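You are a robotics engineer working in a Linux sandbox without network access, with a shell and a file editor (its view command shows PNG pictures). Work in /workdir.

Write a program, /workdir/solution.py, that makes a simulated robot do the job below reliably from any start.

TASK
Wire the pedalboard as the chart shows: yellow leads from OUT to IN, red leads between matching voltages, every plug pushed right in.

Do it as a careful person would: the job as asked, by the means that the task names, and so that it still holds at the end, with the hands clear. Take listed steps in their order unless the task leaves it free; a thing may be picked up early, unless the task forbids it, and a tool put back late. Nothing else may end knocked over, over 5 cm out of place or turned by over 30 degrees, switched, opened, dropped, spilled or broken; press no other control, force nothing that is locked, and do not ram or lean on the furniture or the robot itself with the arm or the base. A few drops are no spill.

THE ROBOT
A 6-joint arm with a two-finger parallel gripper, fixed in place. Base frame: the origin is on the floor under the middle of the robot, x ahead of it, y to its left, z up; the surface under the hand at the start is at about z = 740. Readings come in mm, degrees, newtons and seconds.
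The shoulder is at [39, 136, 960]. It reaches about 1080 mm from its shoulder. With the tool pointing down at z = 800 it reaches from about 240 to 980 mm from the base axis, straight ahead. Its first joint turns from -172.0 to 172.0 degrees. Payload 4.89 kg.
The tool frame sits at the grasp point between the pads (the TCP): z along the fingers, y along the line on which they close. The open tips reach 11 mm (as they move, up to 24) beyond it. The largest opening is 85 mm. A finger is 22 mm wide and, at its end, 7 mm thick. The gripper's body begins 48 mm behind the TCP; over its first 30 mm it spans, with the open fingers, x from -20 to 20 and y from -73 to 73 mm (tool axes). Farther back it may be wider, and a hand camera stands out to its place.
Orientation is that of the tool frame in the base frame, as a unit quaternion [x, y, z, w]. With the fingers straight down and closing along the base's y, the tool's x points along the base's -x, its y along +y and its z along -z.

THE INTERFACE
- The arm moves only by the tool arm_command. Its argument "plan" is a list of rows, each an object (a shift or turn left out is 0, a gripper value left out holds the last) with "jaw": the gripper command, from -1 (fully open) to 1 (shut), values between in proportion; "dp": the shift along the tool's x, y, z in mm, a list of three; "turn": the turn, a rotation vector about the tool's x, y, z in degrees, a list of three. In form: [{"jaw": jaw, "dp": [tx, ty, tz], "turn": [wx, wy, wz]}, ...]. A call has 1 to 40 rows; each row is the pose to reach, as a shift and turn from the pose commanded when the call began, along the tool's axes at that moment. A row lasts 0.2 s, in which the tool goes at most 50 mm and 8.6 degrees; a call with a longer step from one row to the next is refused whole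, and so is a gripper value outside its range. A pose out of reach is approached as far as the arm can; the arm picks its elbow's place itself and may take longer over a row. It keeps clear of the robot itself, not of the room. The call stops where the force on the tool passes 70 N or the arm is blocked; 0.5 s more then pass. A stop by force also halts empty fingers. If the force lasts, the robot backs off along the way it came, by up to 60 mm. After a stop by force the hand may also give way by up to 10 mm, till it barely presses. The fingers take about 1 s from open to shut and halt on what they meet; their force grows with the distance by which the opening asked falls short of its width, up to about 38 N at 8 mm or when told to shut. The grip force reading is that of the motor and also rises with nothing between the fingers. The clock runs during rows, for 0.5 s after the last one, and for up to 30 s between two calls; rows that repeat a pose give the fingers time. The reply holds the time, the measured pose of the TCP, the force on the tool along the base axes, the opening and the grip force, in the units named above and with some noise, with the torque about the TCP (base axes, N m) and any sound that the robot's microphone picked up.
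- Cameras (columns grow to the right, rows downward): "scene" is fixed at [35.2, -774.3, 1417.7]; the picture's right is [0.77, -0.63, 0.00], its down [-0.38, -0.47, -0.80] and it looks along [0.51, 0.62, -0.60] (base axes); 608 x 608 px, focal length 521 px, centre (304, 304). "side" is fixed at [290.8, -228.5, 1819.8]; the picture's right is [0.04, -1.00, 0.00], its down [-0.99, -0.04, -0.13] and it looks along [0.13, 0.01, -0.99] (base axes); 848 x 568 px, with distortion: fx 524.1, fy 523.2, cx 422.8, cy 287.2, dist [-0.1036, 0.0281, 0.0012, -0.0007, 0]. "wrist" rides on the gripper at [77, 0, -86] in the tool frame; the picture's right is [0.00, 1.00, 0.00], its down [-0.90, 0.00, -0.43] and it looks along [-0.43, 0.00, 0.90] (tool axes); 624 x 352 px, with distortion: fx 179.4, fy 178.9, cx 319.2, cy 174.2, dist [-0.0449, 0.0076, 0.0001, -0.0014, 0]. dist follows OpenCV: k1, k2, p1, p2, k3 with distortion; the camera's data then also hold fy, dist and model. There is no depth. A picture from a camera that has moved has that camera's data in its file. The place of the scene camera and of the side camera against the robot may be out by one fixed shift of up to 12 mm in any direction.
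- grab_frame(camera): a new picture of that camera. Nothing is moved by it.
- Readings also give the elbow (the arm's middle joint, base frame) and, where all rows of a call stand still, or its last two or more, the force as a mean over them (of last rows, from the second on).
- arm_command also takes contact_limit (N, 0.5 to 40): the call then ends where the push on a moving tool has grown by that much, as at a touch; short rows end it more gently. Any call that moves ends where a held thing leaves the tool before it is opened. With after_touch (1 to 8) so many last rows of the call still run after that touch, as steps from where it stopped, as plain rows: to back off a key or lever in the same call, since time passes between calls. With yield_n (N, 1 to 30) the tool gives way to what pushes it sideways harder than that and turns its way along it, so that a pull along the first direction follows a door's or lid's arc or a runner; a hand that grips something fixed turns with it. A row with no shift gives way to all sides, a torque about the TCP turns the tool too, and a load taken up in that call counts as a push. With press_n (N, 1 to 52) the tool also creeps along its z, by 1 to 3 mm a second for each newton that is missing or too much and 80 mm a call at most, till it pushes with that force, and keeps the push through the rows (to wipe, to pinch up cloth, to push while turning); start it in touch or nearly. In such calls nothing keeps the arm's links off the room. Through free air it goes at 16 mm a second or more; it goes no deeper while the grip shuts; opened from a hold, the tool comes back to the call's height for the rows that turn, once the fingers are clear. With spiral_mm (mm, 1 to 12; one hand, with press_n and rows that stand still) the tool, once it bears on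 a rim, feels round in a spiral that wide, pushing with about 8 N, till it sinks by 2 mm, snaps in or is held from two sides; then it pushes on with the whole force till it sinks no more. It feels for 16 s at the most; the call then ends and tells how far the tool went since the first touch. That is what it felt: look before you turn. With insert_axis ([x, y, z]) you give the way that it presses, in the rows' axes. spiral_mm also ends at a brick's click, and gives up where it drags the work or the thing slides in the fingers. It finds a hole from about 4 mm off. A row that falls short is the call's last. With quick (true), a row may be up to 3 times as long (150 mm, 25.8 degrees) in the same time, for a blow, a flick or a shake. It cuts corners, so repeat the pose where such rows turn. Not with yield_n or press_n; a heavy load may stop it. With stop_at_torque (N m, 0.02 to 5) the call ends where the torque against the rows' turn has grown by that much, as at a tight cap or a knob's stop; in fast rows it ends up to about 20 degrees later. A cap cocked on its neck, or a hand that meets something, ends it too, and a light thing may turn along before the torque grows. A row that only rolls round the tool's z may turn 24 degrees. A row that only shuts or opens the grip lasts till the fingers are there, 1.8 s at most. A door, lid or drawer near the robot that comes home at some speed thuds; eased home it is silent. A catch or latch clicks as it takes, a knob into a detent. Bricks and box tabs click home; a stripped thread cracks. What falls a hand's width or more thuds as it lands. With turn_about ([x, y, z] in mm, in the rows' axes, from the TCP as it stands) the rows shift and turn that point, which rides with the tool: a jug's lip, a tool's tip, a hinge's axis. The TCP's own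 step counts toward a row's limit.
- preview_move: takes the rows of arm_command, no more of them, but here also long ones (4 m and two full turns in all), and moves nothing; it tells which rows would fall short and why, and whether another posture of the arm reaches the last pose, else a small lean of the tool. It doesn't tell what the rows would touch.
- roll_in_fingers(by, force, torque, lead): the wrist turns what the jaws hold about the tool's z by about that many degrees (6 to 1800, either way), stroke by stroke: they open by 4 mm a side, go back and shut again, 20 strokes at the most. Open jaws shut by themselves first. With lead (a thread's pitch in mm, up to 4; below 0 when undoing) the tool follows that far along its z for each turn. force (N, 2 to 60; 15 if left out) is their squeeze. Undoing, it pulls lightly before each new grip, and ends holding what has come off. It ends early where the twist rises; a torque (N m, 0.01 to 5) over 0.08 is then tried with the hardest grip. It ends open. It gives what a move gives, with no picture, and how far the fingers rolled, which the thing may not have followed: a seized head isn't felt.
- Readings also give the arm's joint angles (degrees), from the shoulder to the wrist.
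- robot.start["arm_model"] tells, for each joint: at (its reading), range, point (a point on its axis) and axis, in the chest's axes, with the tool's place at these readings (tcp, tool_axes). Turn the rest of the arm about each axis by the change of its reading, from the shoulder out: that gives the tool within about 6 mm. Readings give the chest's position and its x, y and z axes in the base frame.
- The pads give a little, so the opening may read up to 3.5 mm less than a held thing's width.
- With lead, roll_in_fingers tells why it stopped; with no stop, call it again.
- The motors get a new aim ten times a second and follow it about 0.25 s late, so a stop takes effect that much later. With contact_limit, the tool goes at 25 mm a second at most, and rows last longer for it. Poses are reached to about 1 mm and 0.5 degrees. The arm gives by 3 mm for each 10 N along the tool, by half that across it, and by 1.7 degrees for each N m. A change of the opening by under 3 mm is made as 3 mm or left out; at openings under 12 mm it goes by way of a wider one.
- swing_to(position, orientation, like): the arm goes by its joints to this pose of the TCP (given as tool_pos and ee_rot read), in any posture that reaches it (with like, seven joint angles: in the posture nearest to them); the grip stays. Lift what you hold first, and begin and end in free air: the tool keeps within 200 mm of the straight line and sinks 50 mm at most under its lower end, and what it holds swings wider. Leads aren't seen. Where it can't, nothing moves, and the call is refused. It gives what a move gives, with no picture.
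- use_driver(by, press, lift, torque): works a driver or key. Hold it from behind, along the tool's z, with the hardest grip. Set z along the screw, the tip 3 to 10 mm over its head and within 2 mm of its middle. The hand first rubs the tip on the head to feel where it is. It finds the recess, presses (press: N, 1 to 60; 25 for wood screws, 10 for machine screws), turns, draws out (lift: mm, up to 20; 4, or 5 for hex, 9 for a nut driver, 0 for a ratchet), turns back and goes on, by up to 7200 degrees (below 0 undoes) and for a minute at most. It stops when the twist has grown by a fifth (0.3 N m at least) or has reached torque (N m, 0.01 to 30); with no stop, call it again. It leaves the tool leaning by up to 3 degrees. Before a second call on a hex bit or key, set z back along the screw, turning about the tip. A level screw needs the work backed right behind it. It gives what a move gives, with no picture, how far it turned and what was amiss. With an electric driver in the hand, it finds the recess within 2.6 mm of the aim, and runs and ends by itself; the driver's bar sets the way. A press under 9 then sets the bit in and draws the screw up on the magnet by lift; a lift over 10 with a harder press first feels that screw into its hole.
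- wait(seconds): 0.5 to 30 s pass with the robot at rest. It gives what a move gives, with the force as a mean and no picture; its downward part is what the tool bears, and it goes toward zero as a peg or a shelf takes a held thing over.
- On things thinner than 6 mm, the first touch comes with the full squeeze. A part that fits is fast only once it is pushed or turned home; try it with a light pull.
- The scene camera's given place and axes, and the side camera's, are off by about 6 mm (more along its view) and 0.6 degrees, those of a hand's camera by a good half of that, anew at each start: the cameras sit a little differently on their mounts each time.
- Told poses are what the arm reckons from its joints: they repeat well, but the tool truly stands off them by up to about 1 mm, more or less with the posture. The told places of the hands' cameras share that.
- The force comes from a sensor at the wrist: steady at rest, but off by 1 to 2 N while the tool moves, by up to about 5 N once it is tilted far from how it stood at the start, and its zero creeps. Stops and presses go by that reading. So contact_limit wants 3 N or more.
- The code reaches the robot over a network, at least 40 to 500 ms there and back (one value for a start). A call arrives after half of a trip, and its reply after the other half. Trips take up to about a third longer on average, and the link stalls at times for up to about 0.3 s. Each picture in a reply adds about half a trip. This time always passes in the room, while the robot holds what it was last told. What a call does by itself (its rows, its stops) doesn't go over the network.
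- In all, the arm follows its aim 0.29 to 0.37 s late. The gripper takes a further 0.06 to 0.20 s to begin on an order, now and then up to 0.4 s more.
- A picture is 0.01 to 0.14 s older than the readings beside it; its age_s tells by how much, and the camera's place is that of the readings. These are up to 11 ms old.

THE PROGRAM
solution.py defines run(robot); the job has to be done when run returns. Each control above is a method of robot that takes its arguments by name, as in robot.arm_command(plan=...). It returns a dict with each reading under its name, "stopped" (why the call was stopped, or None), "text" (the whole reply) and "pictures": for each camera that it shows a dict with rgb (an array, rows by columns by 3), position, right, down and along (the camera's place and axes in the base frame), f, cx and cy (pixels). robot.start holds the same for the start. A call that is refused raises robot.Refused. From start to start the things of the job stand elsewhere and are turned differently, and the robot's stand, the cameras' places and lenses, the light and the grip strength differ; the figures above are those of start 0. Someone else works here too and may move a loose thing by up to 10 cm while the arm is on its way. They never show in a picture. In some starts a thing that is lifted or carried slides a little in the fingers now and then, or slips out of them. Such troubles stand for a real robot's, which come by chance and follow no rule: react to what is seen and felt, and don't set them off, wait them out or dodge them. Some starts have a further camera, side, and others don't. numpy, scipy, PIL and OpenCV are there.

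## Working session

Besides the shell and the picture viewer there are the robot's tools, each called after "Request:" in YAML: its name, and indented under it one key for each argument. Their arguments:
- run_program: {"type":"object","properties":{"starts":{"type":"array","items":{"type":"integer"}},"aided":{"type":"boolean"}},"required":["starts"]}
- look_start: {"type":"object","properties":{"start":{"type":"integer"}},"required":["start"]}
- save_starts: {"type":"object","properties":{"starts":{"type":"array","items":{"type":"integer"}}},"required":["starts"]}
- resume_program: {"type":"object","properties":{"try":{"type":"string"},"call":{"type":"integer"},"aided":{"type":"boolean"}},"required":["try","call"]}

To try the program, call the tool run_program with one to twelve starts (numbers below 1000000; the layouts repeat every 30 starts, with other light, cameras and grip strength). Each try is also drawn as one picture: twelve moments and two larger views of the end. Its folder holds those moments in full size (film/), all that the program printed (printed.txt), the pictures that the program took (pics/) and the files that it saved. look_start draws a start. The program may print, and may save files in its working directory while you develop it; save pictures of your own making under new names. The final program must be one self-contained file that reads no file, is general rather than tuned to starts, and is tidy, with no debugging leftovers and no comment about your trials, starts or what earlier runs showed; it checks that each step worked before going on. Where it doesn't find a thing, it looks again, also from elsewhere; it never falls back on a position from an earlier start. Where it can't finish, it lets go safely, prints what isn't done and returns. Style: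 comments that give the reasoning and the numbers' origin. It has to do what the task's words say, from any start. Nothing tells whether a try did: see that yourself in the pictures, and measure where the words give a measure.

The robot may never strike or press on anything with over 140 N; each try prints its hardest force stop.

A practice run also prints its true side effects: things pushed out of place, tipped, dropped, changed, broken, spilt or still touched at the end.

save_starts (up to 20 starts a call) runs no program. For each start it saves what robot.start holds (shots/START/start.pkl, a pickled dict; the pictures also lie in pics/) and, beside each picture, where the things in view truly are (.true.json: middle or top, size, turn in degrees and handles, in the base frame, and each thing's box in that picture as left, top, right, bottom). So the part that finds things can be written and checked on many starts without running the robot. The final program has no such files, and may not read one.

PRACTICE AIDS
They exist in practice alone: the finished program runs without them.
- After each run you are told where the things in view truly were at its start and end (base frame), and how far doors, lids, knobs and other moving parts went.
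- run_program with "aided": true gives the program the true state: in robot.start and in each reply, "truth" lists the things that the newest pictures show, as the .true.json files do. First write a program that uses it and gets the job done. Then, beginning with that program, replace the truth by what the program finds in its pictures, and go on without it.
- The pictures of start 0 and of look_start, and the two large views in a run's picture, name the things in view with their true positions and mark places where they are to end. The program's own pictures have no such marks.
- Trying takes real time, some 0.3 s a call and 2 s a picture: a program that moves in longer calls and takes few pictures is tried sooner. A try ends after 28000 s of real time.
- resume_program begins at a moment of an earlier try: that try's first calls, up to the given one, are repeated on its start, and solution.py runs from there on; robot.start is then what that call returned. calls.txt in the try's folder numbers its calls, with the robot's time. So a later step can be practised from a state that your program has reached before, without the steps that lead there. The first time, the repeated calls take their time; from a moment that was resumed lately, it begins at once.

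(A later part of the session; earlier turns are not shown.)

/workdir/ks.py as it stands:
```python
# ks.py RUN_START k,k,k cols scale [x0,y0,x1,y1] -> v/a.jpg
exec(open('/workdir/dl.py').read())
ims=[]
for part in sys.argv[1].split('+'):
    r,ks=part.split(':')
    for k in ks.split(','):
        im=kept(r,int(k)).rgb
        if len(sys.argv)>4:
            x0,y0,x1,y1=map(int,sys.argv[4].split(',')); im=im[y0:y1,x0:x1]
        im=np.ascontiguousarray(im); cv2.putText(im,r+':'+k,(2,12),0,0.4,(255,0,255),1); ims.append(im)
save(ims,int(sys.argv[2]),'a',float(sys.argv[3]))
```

```bash
cd /workdir && for s in 1412 1417 1406 1423; do echo == $s; grep -v "^   t\|^   k\|RESYNC\|^HOLD\|^PUSH" runs/062_start$s/log.txt | grep -B32 -A2 "SETBACK" | cut -c1-170 | tail -36; done
```

```text
== 1412
STANDING TREMOLO OUT 0 0.125 -0.8 0.82 
SCAN yellow 325 -22 ['(348 7 -58.5 az110 el0 q1.01)', '(311 -92 -58.5 az94 el0 q1.01)', '(334 47 -58.5 az110 el0 q1.00)', '(307 -50 -58.5 az95 el0 q1.00)']
FIT 2 (311 -92 -59.1 az93 el-0 q1.00)
FIT 3 (311 -92 -58.9 az95 el2 q1.01)
GRASP 8.8 [96. 35.  0.] 55.0 True 
TIP [ 0.  -2.4 -1.7 -0.9 -1.7 -1.7 -0.9]
STANDING TREMOLO IN 6 -32.125 -3.6 0.9 
SLANT [[9.0, 16.0], [-20.0, 1.0], [-19.0, 0.0], [-20.0, 1.0], [-19.0, 1.0]] [0. 0. 0.]
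TIP [  0.   -2.4  -1.7  -0.9  -1.7  -1.7  -0.9  -2.4 -36.6]
STANDING TREMOLO IN -12 -1.375 30.2 0.97 
SLANT [[-0.0, 7.0], [-2.0, 5.0]] [-29.   1.   0.]
TIP [  0.   -2.4  -1.7  -0.9  -1.7  -1.7  -0.9  -2.4 -36.6 -30.3]
STANDING TREMOLO IN 0 -30.125 11.7 1.02 
SLANT [[-1.0, 7.0]] [-29.   1.   0.]
TIP [  0.   -2.4  -1.7  -0.9  -1.7  -1.7  -0.9  -2.4 -36.6 -30.3 -29.1]
STANDING TREMOLO IN -12 -1.375 30.2 1.0 
SLANT [[0.0, 8.0]] [-29.   1.   0.]
TIP [  0.   -2.4  -1.7  -0.9  -1.7  -1.7  -0.9  -2.4 -36.6 -30.3 -29.1 -29.8]
STANDING TREMOLO IN -12 -1.375 30.2 1.01 
SLANT [[-1.0, 8.0]] [-29.   1.   0.]
TIP [  0.   -2.4  -1.7  -0.9  -1.7  -1.7  -0.9  -2.4 -36.6 -30.3 -29.1 -29.8
 -29.7]
STANDING TREMOLO IN -12 -1.375 30.4 1.0 
SLANT [[2.0, 9.0]] [-29.   1.   0.]
TIP [  0.   -2.4  -1.7  -0.9  -1.7  -1.7  -0.9  -2.4 -36.6 -30.3 -29.1 -29.8
 -29.7 -29. ]
STANDING TREMOLO IN -12 -1.625 32.8 1.05 
SLANT [[2.0, 9.0]] [-29.   1.   0.]
TIP [  0.   -2.4  -1.7  -0.9  -1.7  -1.7  -0.9  -2.4 -36.6 -30.3 -29.1 -29.8
 -29.7 -29.  -29.7]
STANDING TREMOLO IN 0 -29.125 15.7 1.03 
SLANT [[3.0, 9.0]] [-29.   1.   0.]
SETBACK ('TREMOLO IN', 'DRIVE OUT') the hanging plug did not drop into TREMOLO IN
PUT (260 -180 -56.8 az90 el-0 q1.00)
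BOARD AT [-0.3 -0.3  0. ] 0.08 12 [ 3. -5.  0.]
== 1417
CAL [ 615.1 -163.8  805. ] 1.0 [ 1.2 -3.2 -2.6  0.1  0.1  0.1] 51 0.13
SCAN yellow 340 -40 ['(327 -82 -58.5 az18 el0 q1.03)', '(305 -101 -58.5 az69 el0 q1.01)', '(303 144 -58.5 az94 el0 q0.97)', '(307 102 -58.5 az94 el0 q0.93)', '(299 5 -58.
FIT 2 (299 5 -58.3 az77 el1 q0.96)
FIT 3 (299 6 -59.0 az77 el1 q0.95)
GRASP 11.6 [77. 54.  0.] 36.0 True 
TIP [ 0.  -1.6 -0.4  0.1]
STANDING ECHO IN 0 -21.375 0.1 0.94 
PROBE 0 0 3.8 [-0.1 -0.2 -6.3] [ 0.5  0.2 -0.1]
STANDING TREMOLO OUT 0 -0.875 -1.1 0.65 
STANDING ECHO IN 0 -21.125 -0.4 0.94 
GRASP 21.6 [181. -36.   0.] 36.0 True 
STANDING ECHO IN 0 -0.625 -0.1 1.01 
SCAN yellow 310 16 ['(327 -82 -58.5 az18 el0 q1.04)', '(305 -101 -58.5 az71 el0 q0.97)']
SCAN yellow 340 -40 ['(327 -82 -58.5 az18 el0 q1.02)', '(304 -100 -58.5 az68 el0 q1.00)', '(303 145 -58.5 az93 el0 q0.86)', '(306 104 -58.5 az95 el0 q0.81)']
FIT 2 (305 -100 -57.4 az68 el3 q0.90)
FIT 3 (305 -100 -57.6 az67 el4 q0.94)
GRASP -0.6 [67. 35.  0.] 55.0 True 
SETBACK ('TREMOLO IN', 'DRIVE OUT') the lead's other plug is not in sight
PUT (380 0 -56.5 az30 el0 q1.00)
BOARD AT [-0.  -0.8  0. ] -0.16 24 [ 4.  -7.2  0. ]
== 1406
PRESS 7.7 0.0
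FELT 2.1
STANDING TREMOLO OUT 0 -1.125 -1.2 0.84 
STANDING ECHO IN 0 -21.375 -1.4 0.97 
GRASP 21.6 [188. -36.   0.] 36.0 True 
STANDING ECHO IN 0 -0.875 0.7 0.95 
SCAN yellow 307 -14 ['(309 -113 -58.5 az105 el0 q1.01)', '(298 -72 -58.5 az106 el0 q1.00)', '(307 44 -58.5 az78 el0 q0.92)']
SCAN yellow 340 -40 ['(309 -113 -58.5 az105 el0 q1.01)', '(298 -73 -58.5 az105 el0 q0.98)', '(316 85 -58.5 az78 el0 q0.88)', '(310 47 -58.5 az222 el0 q0.50)']
FIT 2 (309 -113 -59.1 az106 el2 q1.03)
FIT 3 (309 -113 -59.1 az105 el2 q1.03)
GRASP 10.7 [113.  48.   0.] 42.0 True 
TIP [ 0.  -0.8 -0.8  0.1]
STANDING TREMOLO IN 0 -30.375 0.7 0.88 
SLANT [[-1.0, 12.0], [-4.0, 10.0]] [0. 0. 0.]
MISS [ 1.5 -1.7  0. ]
TIP [ 0.  -0.8 -0.8  0.1 -0.8]
STANDING TREMOLO IN 0 -21.625 0.3 0.94 
PROBE 0 0 3.3 [-0.3  0.1 -6.2] [ 0.3  0.4 -0. ]
STANDING DRIVE OUT 0 -11.375 0.2 0.99 
PRESS 7.7 0.0
FELT 1.2
STANDING DRIVE OUT 0 -1.125 -0.5 0.99 
STANDING TREMOLO IN 0 -21.625 -0.3 0.83 
GRASP 21.6 [188. -36.   0.] 36.0 True 
STANDING TREMOLO IN 0 -0.625 -0.4 0.97 
SCAN yellow 311 64 ['(307 44 -58.5 az77 el0 q0.99)', '(316 85 -58.5 az76 el0 q0.99)']
FIT 2 (306 44 -58.8 az78 el2 q1.01)
FIT 3 (307 45 -59.0 az77 el2 q1.01)
GRASP 8.8 [85. 35.  0.] 55.0 True 
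TIP [ 0.   9.8 -2.4 -1.6]
STANDING DRIVE IN 0 -31.125 -1.4 0.95 
SLANT [[-1.0, 11.0], [6.0, 15.0]] [0. 0. 0.]
SETBACK ('DRIVE IN', 'FUZZ OUT') the plug sits askew in the fingers
PUT (320 -45 -56.9 az360 el0 q1.00)
BOARD AT [ 0.4 -0.7  0. ] -0.13 21 [ 4.9 -5.9  0. ]
== 1423
CAL [ 647.8 -186.5  805.3] 3.3 [-0.2 -1.6  5.7 -0.1  0.1 -0.3] 49 0.11
SCAN yellow 340 -40 ['(329 -97 -58.5 az114 el0 q1.05)', '(323 -34 -58.5 az70 el0 q1.02)', '(345 -133 -58.5 az114 el0 q1.02)', '(334 94 -58.5 az81 el0 q1.02)', '(328 53 -5
FIT 2 (322 -34 -59.0 az71 el2 q1.04)
FIT 3 (323 -34 -59.5 az70 el1 q1.03)
GRASP 11.2 [74. 54.  0.] 36.0 True 
TIP [ 0.  -0.   0.7 -0.   0.4 -0.  -0. ]
STANDING ECHO IN 6 -25.125 0.0 0.9 
PROBE 0 0 4.9 [ 0.2 -0.4 -5.7] [ 0.7 -1.3  0.9]
STANDING TREMOLO OUT 0 0.125 -1.0 0.64 
STANDING ECHO IN 0 -21.875 -0.5 1.0 
GRASP 21.6 [183. -36.   0.] 36.0 True 
STANDING ECHO IN 0 -0.625 0.6 0.93 
SCAN yellow 334 -21 ['(328 -87 -58.5 az120 el0 q1.04)', '(351 -101 -58.5 az171 el0 q1.03)', '(328 52 -58.5 az80 el0 q0.99)', '(334 94 -58.5 az82 el0 q0.96)']
FIT 2 (328 -87 -58.7 az120 el-3 q0.96)
FIT 3 (327 -87 -58.9 az121 el-2 q0.98)
GRASP -4.1 [125.  35.   0.] 55.0 True 
TIP [ 0.  -0.7  0.1  0.1]
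STANDING TREMOLO IN 0 -30.375 -0.6 1.03 
SLANT [[8.0, 12.0], [9.0, 12.0]] [0. 0. 0.]
SETBACK ('TREMOLO IN', 'DRIVE OUT') the plug sits askew in the fingers
PUT (260 -180 -56.7 az90 el-0 q1.00)
BOARD AT [-0.  -0.3  0. ] -0.17 10 [1.4 9.6 0. ]
```

```bash
cd /workdir && n=$(grep -n "GRASP 8.8" runs/062_start1412/log.txt | head -1 | cut -d: -f1); sed -n "$n,$((n+75))p" runs/062_start1412/log.txt | cut -c1-150; grep -n "def tip_shift" -A28 src/20_plugs.py; grep -n "def fit_hanging" -A22 src/20_plugs.py
```

```text
GRASP 8.8 [96. 35.  0.] 55.0 True 
   t130 (2.5/0.3) 2r  p [665.4, -481.5, 781.4] F [0.3, 1.1, 0.8] w 26.0 e0.9/0.19 
   t132 (1.6/0.0) 5r {'contact_limit': 8.0} p [665.5, -481.7, 767.4] F [0.5, 1.1, 0.9] w 26.0 e0.4/0.21 
   t134 (1.9/0.0) 2r  p [665.6, -481.8, 767.5] F [0.5, 1.0, 1.0] w 14.3 e0.4/0.21 
   t141 (11.3/0.5) 28r  p [725.7, -155.1, 977.9] F [-0.5, 0.5, -1.8] w 14.3 e0.9/0.10 
   k019 wrist
HOLD -0.125 
   t146 (7.2/0.2) 14r  p [717.5, -166.5, 923.6] F [-0.2, 0.9, -1.6] w 14.3 e0.7/0.28 
   k020 wrist
HOLD -0.125 
   t150 (6.8/0.2) 14r  p [718.3, -170.9, 924.9] F [-0.2, 0.8, -1.6] w 14.3 e0.7/0.17 
   k021 wrist
HOLD -0.125 
   t155 (7.8/0.2) 14r  p [717.7, -169.1, 926.1] F [-0.2, 0.8, -1.6] w 14.3 e0.9/0.28 
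   k022 wrist
HOLD 0.125 
   t159 (6.7/0.2) 14r  p [716.8, -172.2, 927.8] F [0.1, 0.9, -1.5] w 14.3 e0.6/0.17 
   k023 wrist
HOLD -0.125 
   t163 (7.4/0.2) 14r  p [716.8, -169.3, 928.7] F [-0.2, 0.8, -1.4] w 14.3 e0.7/0.28 
   k024 wrist
HOLD -0.125 
   t166 (4.2/0.2) 5r  p [717.0, -169.1, 893.3] F [-0.2, 0.8, -1.6] w 14.3 e1.1/0.17 
   k025 wrist
TIP [ 0.  -2.4 -1.7 -0.9 -1.7 -1.7 -0.9]
   t170 (7.6/0.2) 16r  p [726.5, -181.7, 866.9] F [-0.3, 1.0, -1.4] w 14.3 e0.3/0.17 
   k026 wrist
HOLD -0.125 
STANDING TREMOLO IN 6 -32.125 -3.6 0.9 
SLANT [[9.0, 16.0], [-20.0, 1.0], [-19.0, 0.0], [-20.0, 1.0], [-19.0, 1.0]] [0. 0. 0.]
   t173 (5.0/0.1) 5r  p [726.8, -181.7, 941.0] F [-0.4, 0.7, -2.5] w 14.3 e1.0/0.17 
   t177 (5.8/0.0) 16r  p [773.5, -170.9, 927.2] F [0.0, 0.4, -0.7] w 14.3 e1.0/0.30 
   k027 wrist
HOLD 0.125 
   t182 (8.6/0.2) 17r  p [696.5, -170.7, 941.7] F [-0.1, 0.2, -0.7] w 14.3 e0.7/0.30 
   k028 wrist
HOLD -0.125 
   t185 (4.5/0.2) 5r  p [696.6, -170.9, 915.6] F [0.1, 0.4, -0.5] w 14.3 e1.1/0.30 
   k029 wrist
TIP [  0.   -2.4  -1.7  -0.9  -1.7  -1.7  -0.9  -2.4 -36.6]
   t191 (10.1/0.1) 22r  p [726.8, -181.8, 866.4] F [-0.2, 0.7, -1.6] w 14.3 e0.6/0.18 
   k030 wrist
HOLD 0.125 
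STANDING TREMOLO IN -12 -1.375 30.2 0.97 
SLANT [[-0.0, 7.0], [-2.0, 5.0]] [-29.   1.   0.]
   t193 (4.9/0.1) 5r  p [726.8, -181.8, 941.7] F [-0.3, 0.8, -2.7] w 14.3 e0.4/0.18 
   t197 (7.4/0.0) 16r  p [695.6, -170.0, 950.7] F [-0.0, 0.3, -0.9] w 14.3 e0.4/0.25 
   k031 wrist
HOLD 0.125 
   t200 (4.7/0.2) 5r  p [695.9, -170.0, 916.1] F [0.1, 0.3, -0.6] w 14.3 e0.5/0.25 
   k032 wrist
TIP [  0.   -2.4  -1.7  -0.9  -1.7  -1.7  -0.9  -2.4 -36.6 -30.3]
   t206 (10.5/0.1) 22r  p [726.2, -181.8, 866.8] F [-0.2, 0.6, -1.4] w 14.3 e0.5/0.13 
   k033 wrist
HOLD -0.125 
STANDING TREMOLO IN 0 -30.125 11.7 1.02 
SLANT [[-1.0, 7.0]] [-29.   1.   0.]
   t208 (4.8/0.1) 5r  p [726.3, -181.8, 941.8] F [-0.3, 0.9, -2.4] w 14.3 e0.5/0.05 
   t212 (6.7/0.0) 16r  p [696.1, -169.7, 950.6] F [-0.3, 0.3, -0.6] w 14.3 e0.7/0.16 
   k034 wrist
HOLD -0.125 
   t215 (4.6/0.2) 5r  p [696.4, -169.7, 915.4] F [0.0, 0.3, -0.7] w 14.3 e0.7/0.16 
   k035 wrist
TIP [  0.   -2.4  -1.7  -0.9  -1.7  -1.7  -0.9  -2.4 -36.6 -30.3 -29.1]
   t220 (10.3/0.1) 22r  p [726.5, -181.8, 866.8] F [-0.4, 0.5, -1.5] w 14.3 e0.3/0.05 
   k036 wrist
HOLD 0.125 
STANDING TREMOLO IN -12 -1.375 30.2 1.0 
SLANT [[0.0, 8.0]] [-29.   1.   0.]
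   t223 (5.2/0.1) 5r  p [727.0, -181.7, 941.2] F [-0.4, 0.8, -2.8] w 14.3 e0.9/0.05 
   t227 (7.4/0.0) 16r  p [697.0, -168.8, 950.0] F [0.1, 0.5, -0.7] w 14.3 e0.4/0.13 
   k037 wrist
HOLD 0.125 
   t230 (4.4/0.2) 5r  p [697.2, -169.0, 915.8] F [-0.2, 0.5, -0.9] w 14.3 e0.6/0.13 
   k038 wrist
TIP [  0.   -2.4  -1.7  -0.9  -1.7  -1.7  -0.9  -2.4 -36.6 -30.3 -29.1 -29.8]
303:def tip_shift(view, plug):
304-    """How far a patch plug's tip is nearer the camera than was thought, by where its pin seems to end.
305-
306-    The pin is a mirror, so it is told only by being unlike the strips on its two sides.
307-    """
308-    frame = axes(plug.axis, view.position - plug.tip)
309-    across, offsets = np.array([-5.5, -2, -1, 0, 1, 2, 5.5]), np.arange(-16, 14.1, 0.25)
310-    strips = sample(view.rgb, view.project(plug.tip + grid((0,), across, offsets).reshape(7, -1, 3) @ frame.T))
311-    behind = strips[0] + (across[1:-1, None, None] + 5.5) / 11 * (strips[-1] - strips[0])
312-    unlike = np.linalg.norm(strips[1:-1] - behind, axis=-1).mean(0)
313-    end = max(range(20, len(offsets) - 16), key=lambda i: unlike[i - 20:i].mean() - unlike[i:i + 16].mean())
314-    out, _, along = (view.position - plug.tip) @ frame
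315-    return offsets[end] * out / -along - 3.2        # 3.2: the pin's radius
316-
317-
318-def clutter(views, points):
319-    """For each point: how much of a lead, of either colour, the views show there (0 to 1)."""
320-    most = np.zeros(points.shape[:-1])
321-    for view in views:
322-        pixels = view.project(points)
323-        for kind in (YELLOW, RED):
324-            most = np.maximum(most, sample(colour_map(view, kind), pixels)[..., 0] * view.shows(pixels))
325-    return most
326-
327-
328-def bare(views, points):
329-    """For each point: 1 if the last view that shows it has bare table there, 0 if not, else 0.5."""
330-    result = np.full(points.shape[:-1], 0.5)
331-    for view in views:
193:def fit_hanging(view, plug, trust=10.0):
194-    """A hanging plug from one view. Its size tells its distance, so its edges are measured finely:
195-    each from how the colour passes from inside to outside, which blur doesn't shift.
196-
197-    A lean toward the camera shows badly, and is rare; trust is the weight given to there being none.
198-    """
199-    across = axes(plug.axis, view.position - plug.middle).T[:2]
200-    toward = unit((view.position - plug.middle) * (1, 1, 0))
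201-    steps, values = np.linspace(-3, 3, 25), np.zeros(5)
202-
203-    def posed(values):
204-        return Plug(plug.kind, plug.middle + values[:3], unit(plug.axis + values[3:] @ across / 20), plug.quality)
205-
206-    for _ in range(4):
207-        pixels, normals = barrel_outline(view, posed(values))
208-        profile = sample(view.rgb, pixels[:, None] + steps[:, None] * normals[:, None])
209-        outside = profile[:, -4:].mean(1)
210-        contrast = profile[:, :4].mean(1) - outside
211-        inside = np.sum((profile.mean(1) - outside) * contrast, 1) / (np.sum(contrast ** 2, 1) + 1)
212-        edges = pixels + normals * ((inside - 0.5) * 6.25 + 0.18)[:, None]      # 0.18: its dim border
213-        weights = np.minimum(np.linalg.norm(contrast, axis=1) / 100, 1) * view.shows(pixels)
214-
215-        def misfit(values):
```

```bash
cd /workdir && python3 ks.py 62_1412:19,20,21,24,25,26,27,28,29,30,31,32,33,34,35,36 4 0.75
```

```text
(1056, 1872, 3)
```

View /workdir/v/a.jpg

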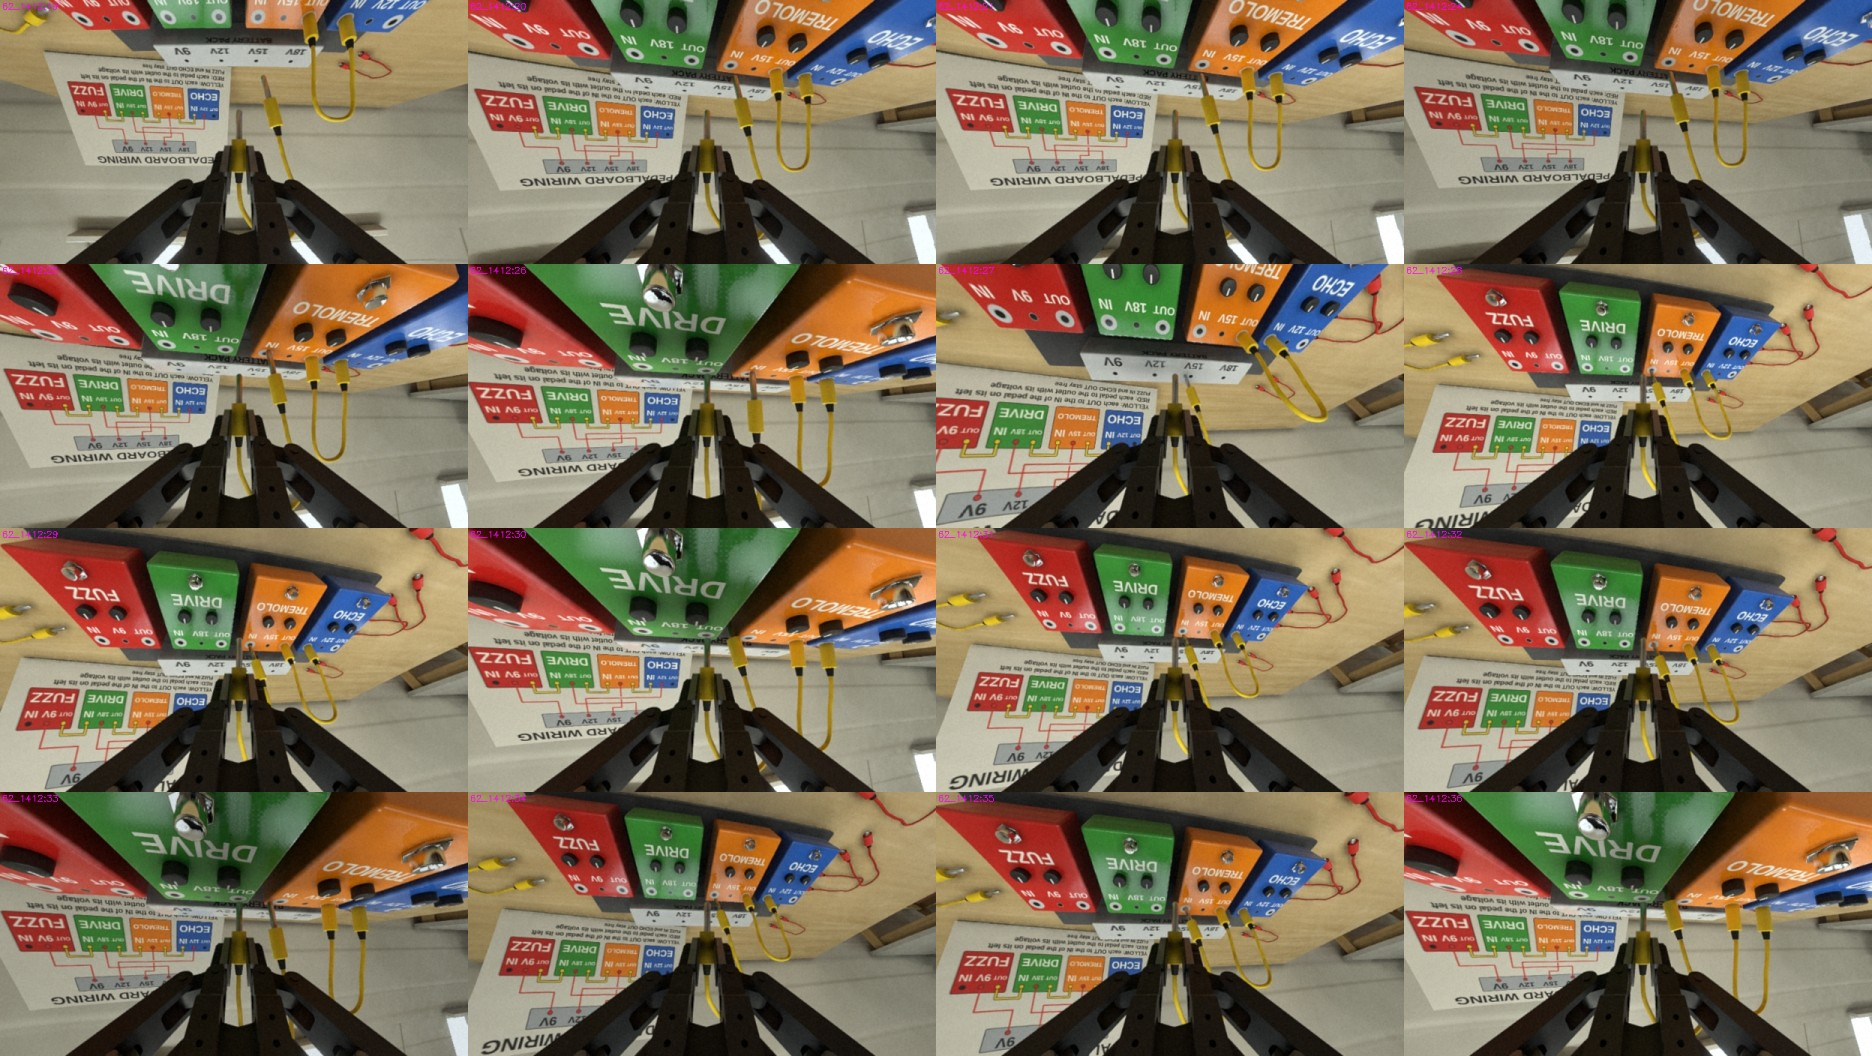

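```bash
cd /workdir && grep -h "SLANT\|MISS\|STANDING\|SETBACK" runs/060_start1387/log.txt | cut -c1-170 | head -40; echo; grep "SLANT" runs/062_*/log.txt | cut -c1-190; grep -v "^   t\|^   k\|RESYNC\|^HOLD\|^PUSH\|^TIP" runs/062_start1417/log.txt | sed -n 18,62p | cut -c1-170
```

```text
STANDING TREMOLO IN 0 -30.375 -2.0 0.92 
SLANT [[-14.0, 1.0], [-14.0, 1.0]] [0. 0. 0.]
STANDING TREMOLO IN 0 -29.625 5.3 0.99 
SLANT [[-11.0, -1.0], [-13.0, -0.0], [-10.0, 1.0]] [-14.   1.   0.]
MISS [ 2.3 -7.1  0. ]
STANDING TREMOLO IN 0 -30.375 4.7 0.95 
SLANT [[-9.0, 1.0], [-11.0, 1.0], [-10.0, 1.0], [-11.0, 1.0]] [-14.   1.   0.]
MISS [ 0.7 -0.8  0. ]
STANDING TREMOLO IN 0 -29.875 3.5 0.95 
SLANT [[-8.0, 2.0]] [-14.   1.   0.]
MISS [-0.2 -1.3  0. ]
STANDING TREMOLO IN 0 -29.875 3.5 0.93 
SLANT [[-10.0, 1.0], [-1.0, 5.0], [-10.0, 2.0], [-8.0, 2.0], [-7.0, 3.0]] [-14.   1.   0.]
MISS [-0.4  2.5  0. ]
STANDING TREMOLO IN 0 -30.125 1.7 0.89 
SLANT [[-5.0, 3.0], [-9.0, 2.0]] [-14.   1.   0.]
MISS [0.7 0.6 0. ]
STANDING TREMOLO IN 0 -22.875 -0.3 1.03 
STANDING DRIVE OUT 0 -10.875 -0.3 1.03 
STANDING DRIVE OUT 0 -0.625 -0.5 1.04 
STANDING TREMOLO IN 0 -21.875 -0.8 0.84 
STANDING TREMOLO IN 0 -11.625 -1.8 0.9 
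STANDING TREMOLO IN 0 -0.875 -0.7 0.96 

runs/062_start1406/log.txt:SLANT [[-1.0, 12.0], [-4.0, 10.0]] [0. 0. 0.]
runs/062_start1406/log.txt:SLANT [[-1.0, 11.0], [6.0, 15.0]] [0. 0. 0.]
runs/062_start1412/log.txt:SLANT [[9.0, 16.0], [-20.0, 1.0], [-19.0, 0.0], [-20.0, 1.0], [-19.0, 1.0]] [0. 0. 0.]
runs/062_start1412/log.txt:SLANT [[-0.0, 7.0], [-2.0, 5.0]] [-29.   1.   0.]
runs/062_start1412/log.txt:SLANT [[-1.0, 7.0]] [-29.   1.   0.]
runs/062_start1412/log.txt:SLANT [[0.0, 8.0]] [-29.   1.   0.]
runs/062_start1412/log.txt:SLANT [[-1.0, 8.0]] [-29.   1.   0.]
runs/062_start1412/log.txt:SLANT [[2.0, 9.0]] [-29.   1.   0.]
runs/062_start1412/log.txt:SLANT [[2.0, 9.0]] [-29.   1.   0.]
runs/062_start1412/log.txt:SLANT [[3.0, 9.0]] [-29.   1.   0.]
runs/062_start1417/log.txt:SLANT [[-1.0, 8.0], [-1.0, 8.0]] [0. 0. 0.]
runs/062_start1417/log.txt:SLANT [[2.0, 10.0]] [0. 0. 0.]
runs/062_start1417/log.txt:SLANT [[0.0, 9.0], [2.0, 11.0], [-2.0, 8.0], [-5.0, 7.0]] [0. 0. 0.]
runs/062_start1417/log.txt:SLANT [[-6.0, 7.0]] [0. 0. 0.]
runs/062_start1417/log.txt:SLANT [[-2.0, 8.0]] [0. 0. 0.]
runs/062_start1423/log.txt:SLANT [[8.0, 12.0], [9.0, 12.0]] [0. 0. 0.]
runs/062_start1426/log.txt:SLANT [[-8.0, 7.0]] [0. 0. 0.]
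PUT (380 0 -56.5 az30 el0 q1.00)
BOARD AT [-0.  -0.8  0. ] -0.16 24 [ 4.  -7.2  0. ]
SCAN yellow 380 0 ['(307 102 -58.5 az96 el0 q1.00)', '(440 -8 -58.5 az317 el0 q0.98)', '(381 1 -58.5 az29 el0 q0.96)']
SCAN yellow 329 42 ['(304 145 -58.5 az94 el0 q1.00)', '(307 103 -58.5 az94 el0 q0.99)', '(381 1 -58.5 az28 el0 q0.90)', '(440 -8 -58.5 az318 el0 q0.87)']
FIT 2 (440 -7 -58.5 az318 el1 q1.01)
FIT 3 (440 -8 -58.5 az317 el0 q1.01)
GRASP 10.7 [-43.  48.  -0.] 42.0 True 
STANDING TREMOLO IN 0 -30.625 1.9 0.9 
SLANT [[-1.0, 8.0], [-1.0, 8.0]] [0. 0. 0.]
MISS [1.5 0.3 0. ]
STANDING TREMOLO IN 0 -30.375 0.2 0.9 
SLANT [[2.0, 10.0]] [0. 0. 0.]
MISS [0.1 0.4 0. ]
STANDING TREMOLO IN 0 -30.375 -0.8 0.9 
SLANT [[0.0, 9.0], [2.0, 11.0], [-2.0, 8.0], [-5.0, 7.0]] [0. 0. 0.]
MISS [-1.7  1.5  0. ]
STANDING TREMOLO IN 0 -30.375 -0.4 0.9 
SLANT [[-6.0, 7.0]] [0. 0. 0.]
MISS [ 0.3 -0.9  0. ]
STANDING TREMOLO IN 0 -30.125 -0.4 0.9 
SLANT [[-2.0, 8.0]] [0. 0. 0.]
MISS [ 0.  -0.4  0. ]
STANDING TREMOLO IN 0 -21.375 0.4 0.99 
PROBE 0 0 3.8 [-0.1 -0.4 -6. ] [0.1 0.7 0.3]
STANDING DRIVE OUT 0 -0.875 -0.6 1.0 
STANDING TREMOLO IN 0 -21.875 -0.5 0.88 
GRASP 21.6 [181. -36.   0.] 36.0 True 
STANDING TREMOLO IN 0 -0.625 -0.7 0.91 
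SCAN yellow 331 82 ['(307 104 -58.5 az94 el0 q0.97)', '(304 145 -58.5 az94 el0 q0.96)']
FIT 2 (306 104 -60.0 az94 el0 q0.98)
FIT 3 (307 103 -59.3 az95 el1 q1.00)
GRASP 9.2 [275.  35.  -0.] 125.0 False 
PUT (319 -0 -57.4 az360 el0 q1.00)
SCAN yellow 319 0 ['(380 -18 -58.5 az342 el0 q1.03)', '(319 -0 -58.5 az357 el0 q1.02)']
FIT 2 (319 1 -59.2 az357 el0 q1.02)
FIT 3 (319 0 -58.8 az357 el0 q1.02)
GRASP 11.6 [-2. 54. -0.] 36.0 True 
STANDING DRIVE IN 0 -21.625 -1.0 0.88 
PROBE 0 0 3.4 [-0.3  0.3 -5.4] [-0.2  0.1 -0.3]
STANDING FUZZ OUT 0 -0.625 -1.6 0.69 
STANDING DRIVE IN 0 -20.875 -1.0 0.83 
GRASP 21.6 [181. -36.   0.] 36.0 True 
STANDING DRIVE IN 0 -0.375 -0.3 0.94 
SCAN red -340 -40 ['(-281 -124 -59.5 az281 el0 q1.03)', '(-290 -83 -59.5 az282 el0 q1.01)', '(-322 -45 -59.5 az262 el0 q1.00)', '(-316 -3 -59.5 az262 el0 q0.98)', '(-264 
SCAN red -340 130 ['(-315 -3 -59.5 az261 el0 q1.04)', '(-263 44 -59.5 az276 el0 q1.03)', '(-267 85 -59.5 az276 el0 q1.02)', '(-288 172 -59.5 az296 el0 q1.01)', '(-306 210
```

```bash
cd /workdir && for s in 1406 1423; do n=$(grep -n "SETBACK" runs/062_start$s/log.txt | head -1 | cut -d: -f1); sed -n "$((n-24)),$((n+3))p" runs/062_start$s/log.txt | cut -c1-150; echo; done
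```

```text
   t234 (2.0/0.2) 2r  p [805.1, -365.8, 781.4] F [-0.8, -1.0, 1.1] w 25.9 e0.7/0.33 
   t236 (1.0/0.0) 5r {'contact_limit': 8.0} p [804.9, -366.1, 766.0] F [-1.0, -0.4, 0.4] w 25.9 e0.5/0.40 
   t238 (1.5/0.0) 2r  p [804.9, -366.0, 766.1] F [-1.0, 0.1, 0.5] w 14.3 e0.5/0.20 
   t246 (15.4/0.5) 38r  p [714.8, -163.1, 977.7] F [-0.6, 0.5, -1.1] w 14.3 e0.3/0.35 
   k039 wrist
HOLD 0.125 
   t250 (6.9/0.2) 14r  p [707.2, -176.3, 922.9] F [-1.0, 0.1, -0.6] w 14.3 e0.4/0.22 
   k040 wrist
HOLD 0.125 
   t254 (6.6/0.2) 14r  p [706.5, -177.9, 923.3] F [-0.6, 0.1, -0.6] w 14.3 e0.6/0.22 
   k041 wrist
HOLD 0.375 
   t256 (4.5/0.2) 5r  p [706.5, -177.8, 891.8] F [-1.3, 0.5, -0.7] w 14.3 e0.5/0.22 
   k042 wrist
TIP [ 0.   9.8 -2.4 -1.6]
   t260 (8.0/0.2) 17r  p [719.1, -189.1, 867.3] F [-0.7, 0.4, -0.8] w 14.3 e0.3/0.28 
   k043 wrist
HOLD -0.375 
STANDING DRIVE IN 0 -31.125 -1.4 0.95 
SLANT [[-1.0, 11.0], [6.0, 15.0]] [0. 0. 0.]
   t262 (4.5/0.1) 5r  p [719.1, -189.1, 942.6] F [-1.3, 0.0, -1.1] w 14.3 e0.4/0.22 
   t266 (5.0/0.0) 15r  p [703.7, -211.2, 906.6] F [-1.6, -0.2, -0.8] w 14.3 e0.5/0.10 
   k044 wrist
HOLD None 
SETBACK ('DRIVE IN', 'FUZZ OUT') the plug sits askew in the fingers
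   k045 wrist
   t277 (19.2/3.2) 32r  p [635.5, -385.0, 975.2] F [-0.8, 0.1, -1.0] w 14.3 e0.6/0.46 
   t279 (3.5/0.0) 8r  p [633.0, -391.5, 892.4] F [-0.6, -0.1, -0.8] w 14.3 e0.4/0.19 

   t128 (2.1/0.3) 2r  p [589.1, -527.3, 782.3] F [1.8, 1.1, 0.9] w 25.8 e0.5/0.10 
   t130 (1.6/0.0) 5r {'contact_limit': 8.0} p [589.4, -527.1, 768.0] F [1.4, 1.1, 2.6] w 25.8 e0.6/0.19 
   t132 (2.0/0.0) 2r  p [589.3, -527.2, 767.6] F [1.5, 0.6, 0.8] w 14.4 e0.5/0.24 
   t139 (10.6/0.4) 28r  p [626.6, -187.9, 977.7] F [-2.6, -0.4, -0.6] w 14.4 e0.3/0.20 
   k022 wrist
HOLD -0.625 
   t142 (7.0/0.2) 14r  p [624.0, -204.6, 923.9] F [-1.8, -0.4, -1.2] w 14.4 e0.2/0.26 
   k023 wrist
HOLD -0.375 
   t146 (7.2/0.2) 14r  p [624.8, -203.3, 923.1] F [-2.0, -0.4, -0.1] w 14.4 e0.6/0.32 
   k024 wrist
HOLD 0.375 
   t148 (5.2/0.2) 5r  p [624.5, -203.2, 891.5] F [-1.7, -0.1, -0.8] w 14.4 e0.4/0.32 
   k025 wrist
TIP [ 0.  -0.7  0.1  0.1]
   t152 (7.0/0.1) 16r  p [628.8, -214.0, 866.6] F [-2.2, -0.1, -0.7] w 14.4 e0.4/0.26 
   k026 wrist
HOLD -0.125 
STANDING TREMOLO IN 0 -30.375 -0.6 1.03 
SLANT [[8.0, 12.0], [9.0, 12.0]] [0. 0. 0.]
   t154 (4.4/0.1) 5r  p [628.9, -214.1, 941.2] F [-2.0, -0.2, -1.4] w 14.4 e0.4/0.32 
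   t158 (6.2/0.0) 15r  p [605.8, -235.7, 901.2] F [-2.8, -0.4, -0.7] w 14.4 e0.5/0.15 
   k027 wrist
HOLD None 
SETBACK ('TREMOLO IN', 'DRIVE OUT') the plug sits askew in the fingers
   k028 wrist
   t169 (18.7/3.1) 32r  p [487.7, -541.6, 894.8] F [1.2, 0.6, -0.7] w 14.4 e0.6/0.22 
   t171 (3.8/0.0) 8r  p [484.8, -483.9, 794.5] F [1.6, 0.3, -0.1] w 14.4 e0.4/0.22 
```

```bash
cd /workdir && python3 ks.py 62_1406:41,43,44+62_1423:24,26,27 3 1.0; grep -n "def axial_offset" -A34 src/20_plugs.py; grep -n "def axes" -A10 src/*.py
```

```text
(704, 1872, 3)
275:def axial_offset(view, plug, reach=14.0):
276-    """How much farther along its axis a plug is than was thought; None if it isn't there.
277-
278-    The step from the barrel to the black boot shows on their centre line against any background.
279-    """
280-    kind, half = plug.kind, plug.kind.barrel / 2
281-    sight = view.position - (plug.middle - half * plug.axis)
282-    frame = axes(plug.axis, sight)
283-    rim = kind.radius if sight @ plug.axis > 0 else 0.65 * kind.radius    # from behind: the boot's
284-    step, boot, barrel = 0.25, 20, 32           # 5 mm of the boot and 8 mm of the barrel are compared
285-    offsets = np.arange(-reach - boot * step, reach + barrel * step, step)
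286-    local = grid((rim,), (-1.2, 0, 1.2), offsets - half).reshape(3, -1, 3)
287-    pixels = view.project(plug.middle + local @ frame.T)
288-    r, g, b = (sample(view.rgb, pixels) * view.gains).mean(0).T
289-    strength = np.minimum(r, g) - b if kind is YELLOW else r - np.maximum(g, b)
290-    colour = sample(colour_map(view, kind), pixels)[..., 0].mean(0)
291-    bright = np.maximum(r, g)
292-    best = None
293-    for i in range(boot, len(offsets) - barrel):
294-        behind, ahead = slice(i - boot, i - 4), slice(i + 4, i + barrel)
295-        if (colour[ahead].mean() > 0.6 and strength[behind].mean() < 0.45 * strength[ahead].mean()
296-                and bright[behind].mean() < 0.6 * bright[ahead].mean() and view.shows(pixels[1, i])):
297-            rise = strength[i:i + 6].mean() - strength[i - 6:i].mean()
298-            if best is None or rise > best[0]:
299-                best = rise, offsets[i] - step / 2
300-    return best and best[1]
301-
302-
303-def tip_shift(view, plug):
304-    """How far a patch plug's tip is nearer the camera than was thought, by where its pin seems to end.
305-
306-    The pin is a mirror, so it is told only by being unlike the strips on its two sides.
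307-    """
308-    frame = axes(plug.axis, view.position - plug.tip)
309-    across, offsets = np.array([-5.5, -2, -1, 0, 1, 2, 5.5]), np.arange(-16, 14.1, 0.25)
src/00_head.py:80:def axes(z, x):
src/00_head.py-81-    """The right-handed frame with this z, and its x as near as can be to the one given."""
src/00_head.py-82-    z = unit(z)
src/00_head.py-83-    x = unit(x - np.sum(x * z, -1, keepdims=True) * z)
src/00_head.py-84-    return np.stack([x, np.cross(z, x), z], -1)
src/00_head.py-85-
src/00_head.py-86-
src/00_head.py-87-def grid(*ranges):
src/00_head.py-88-    return np.array(list(itertools.product(*ranges)), float)
src/00_head.py-89-
src/00_head.py-90-
```

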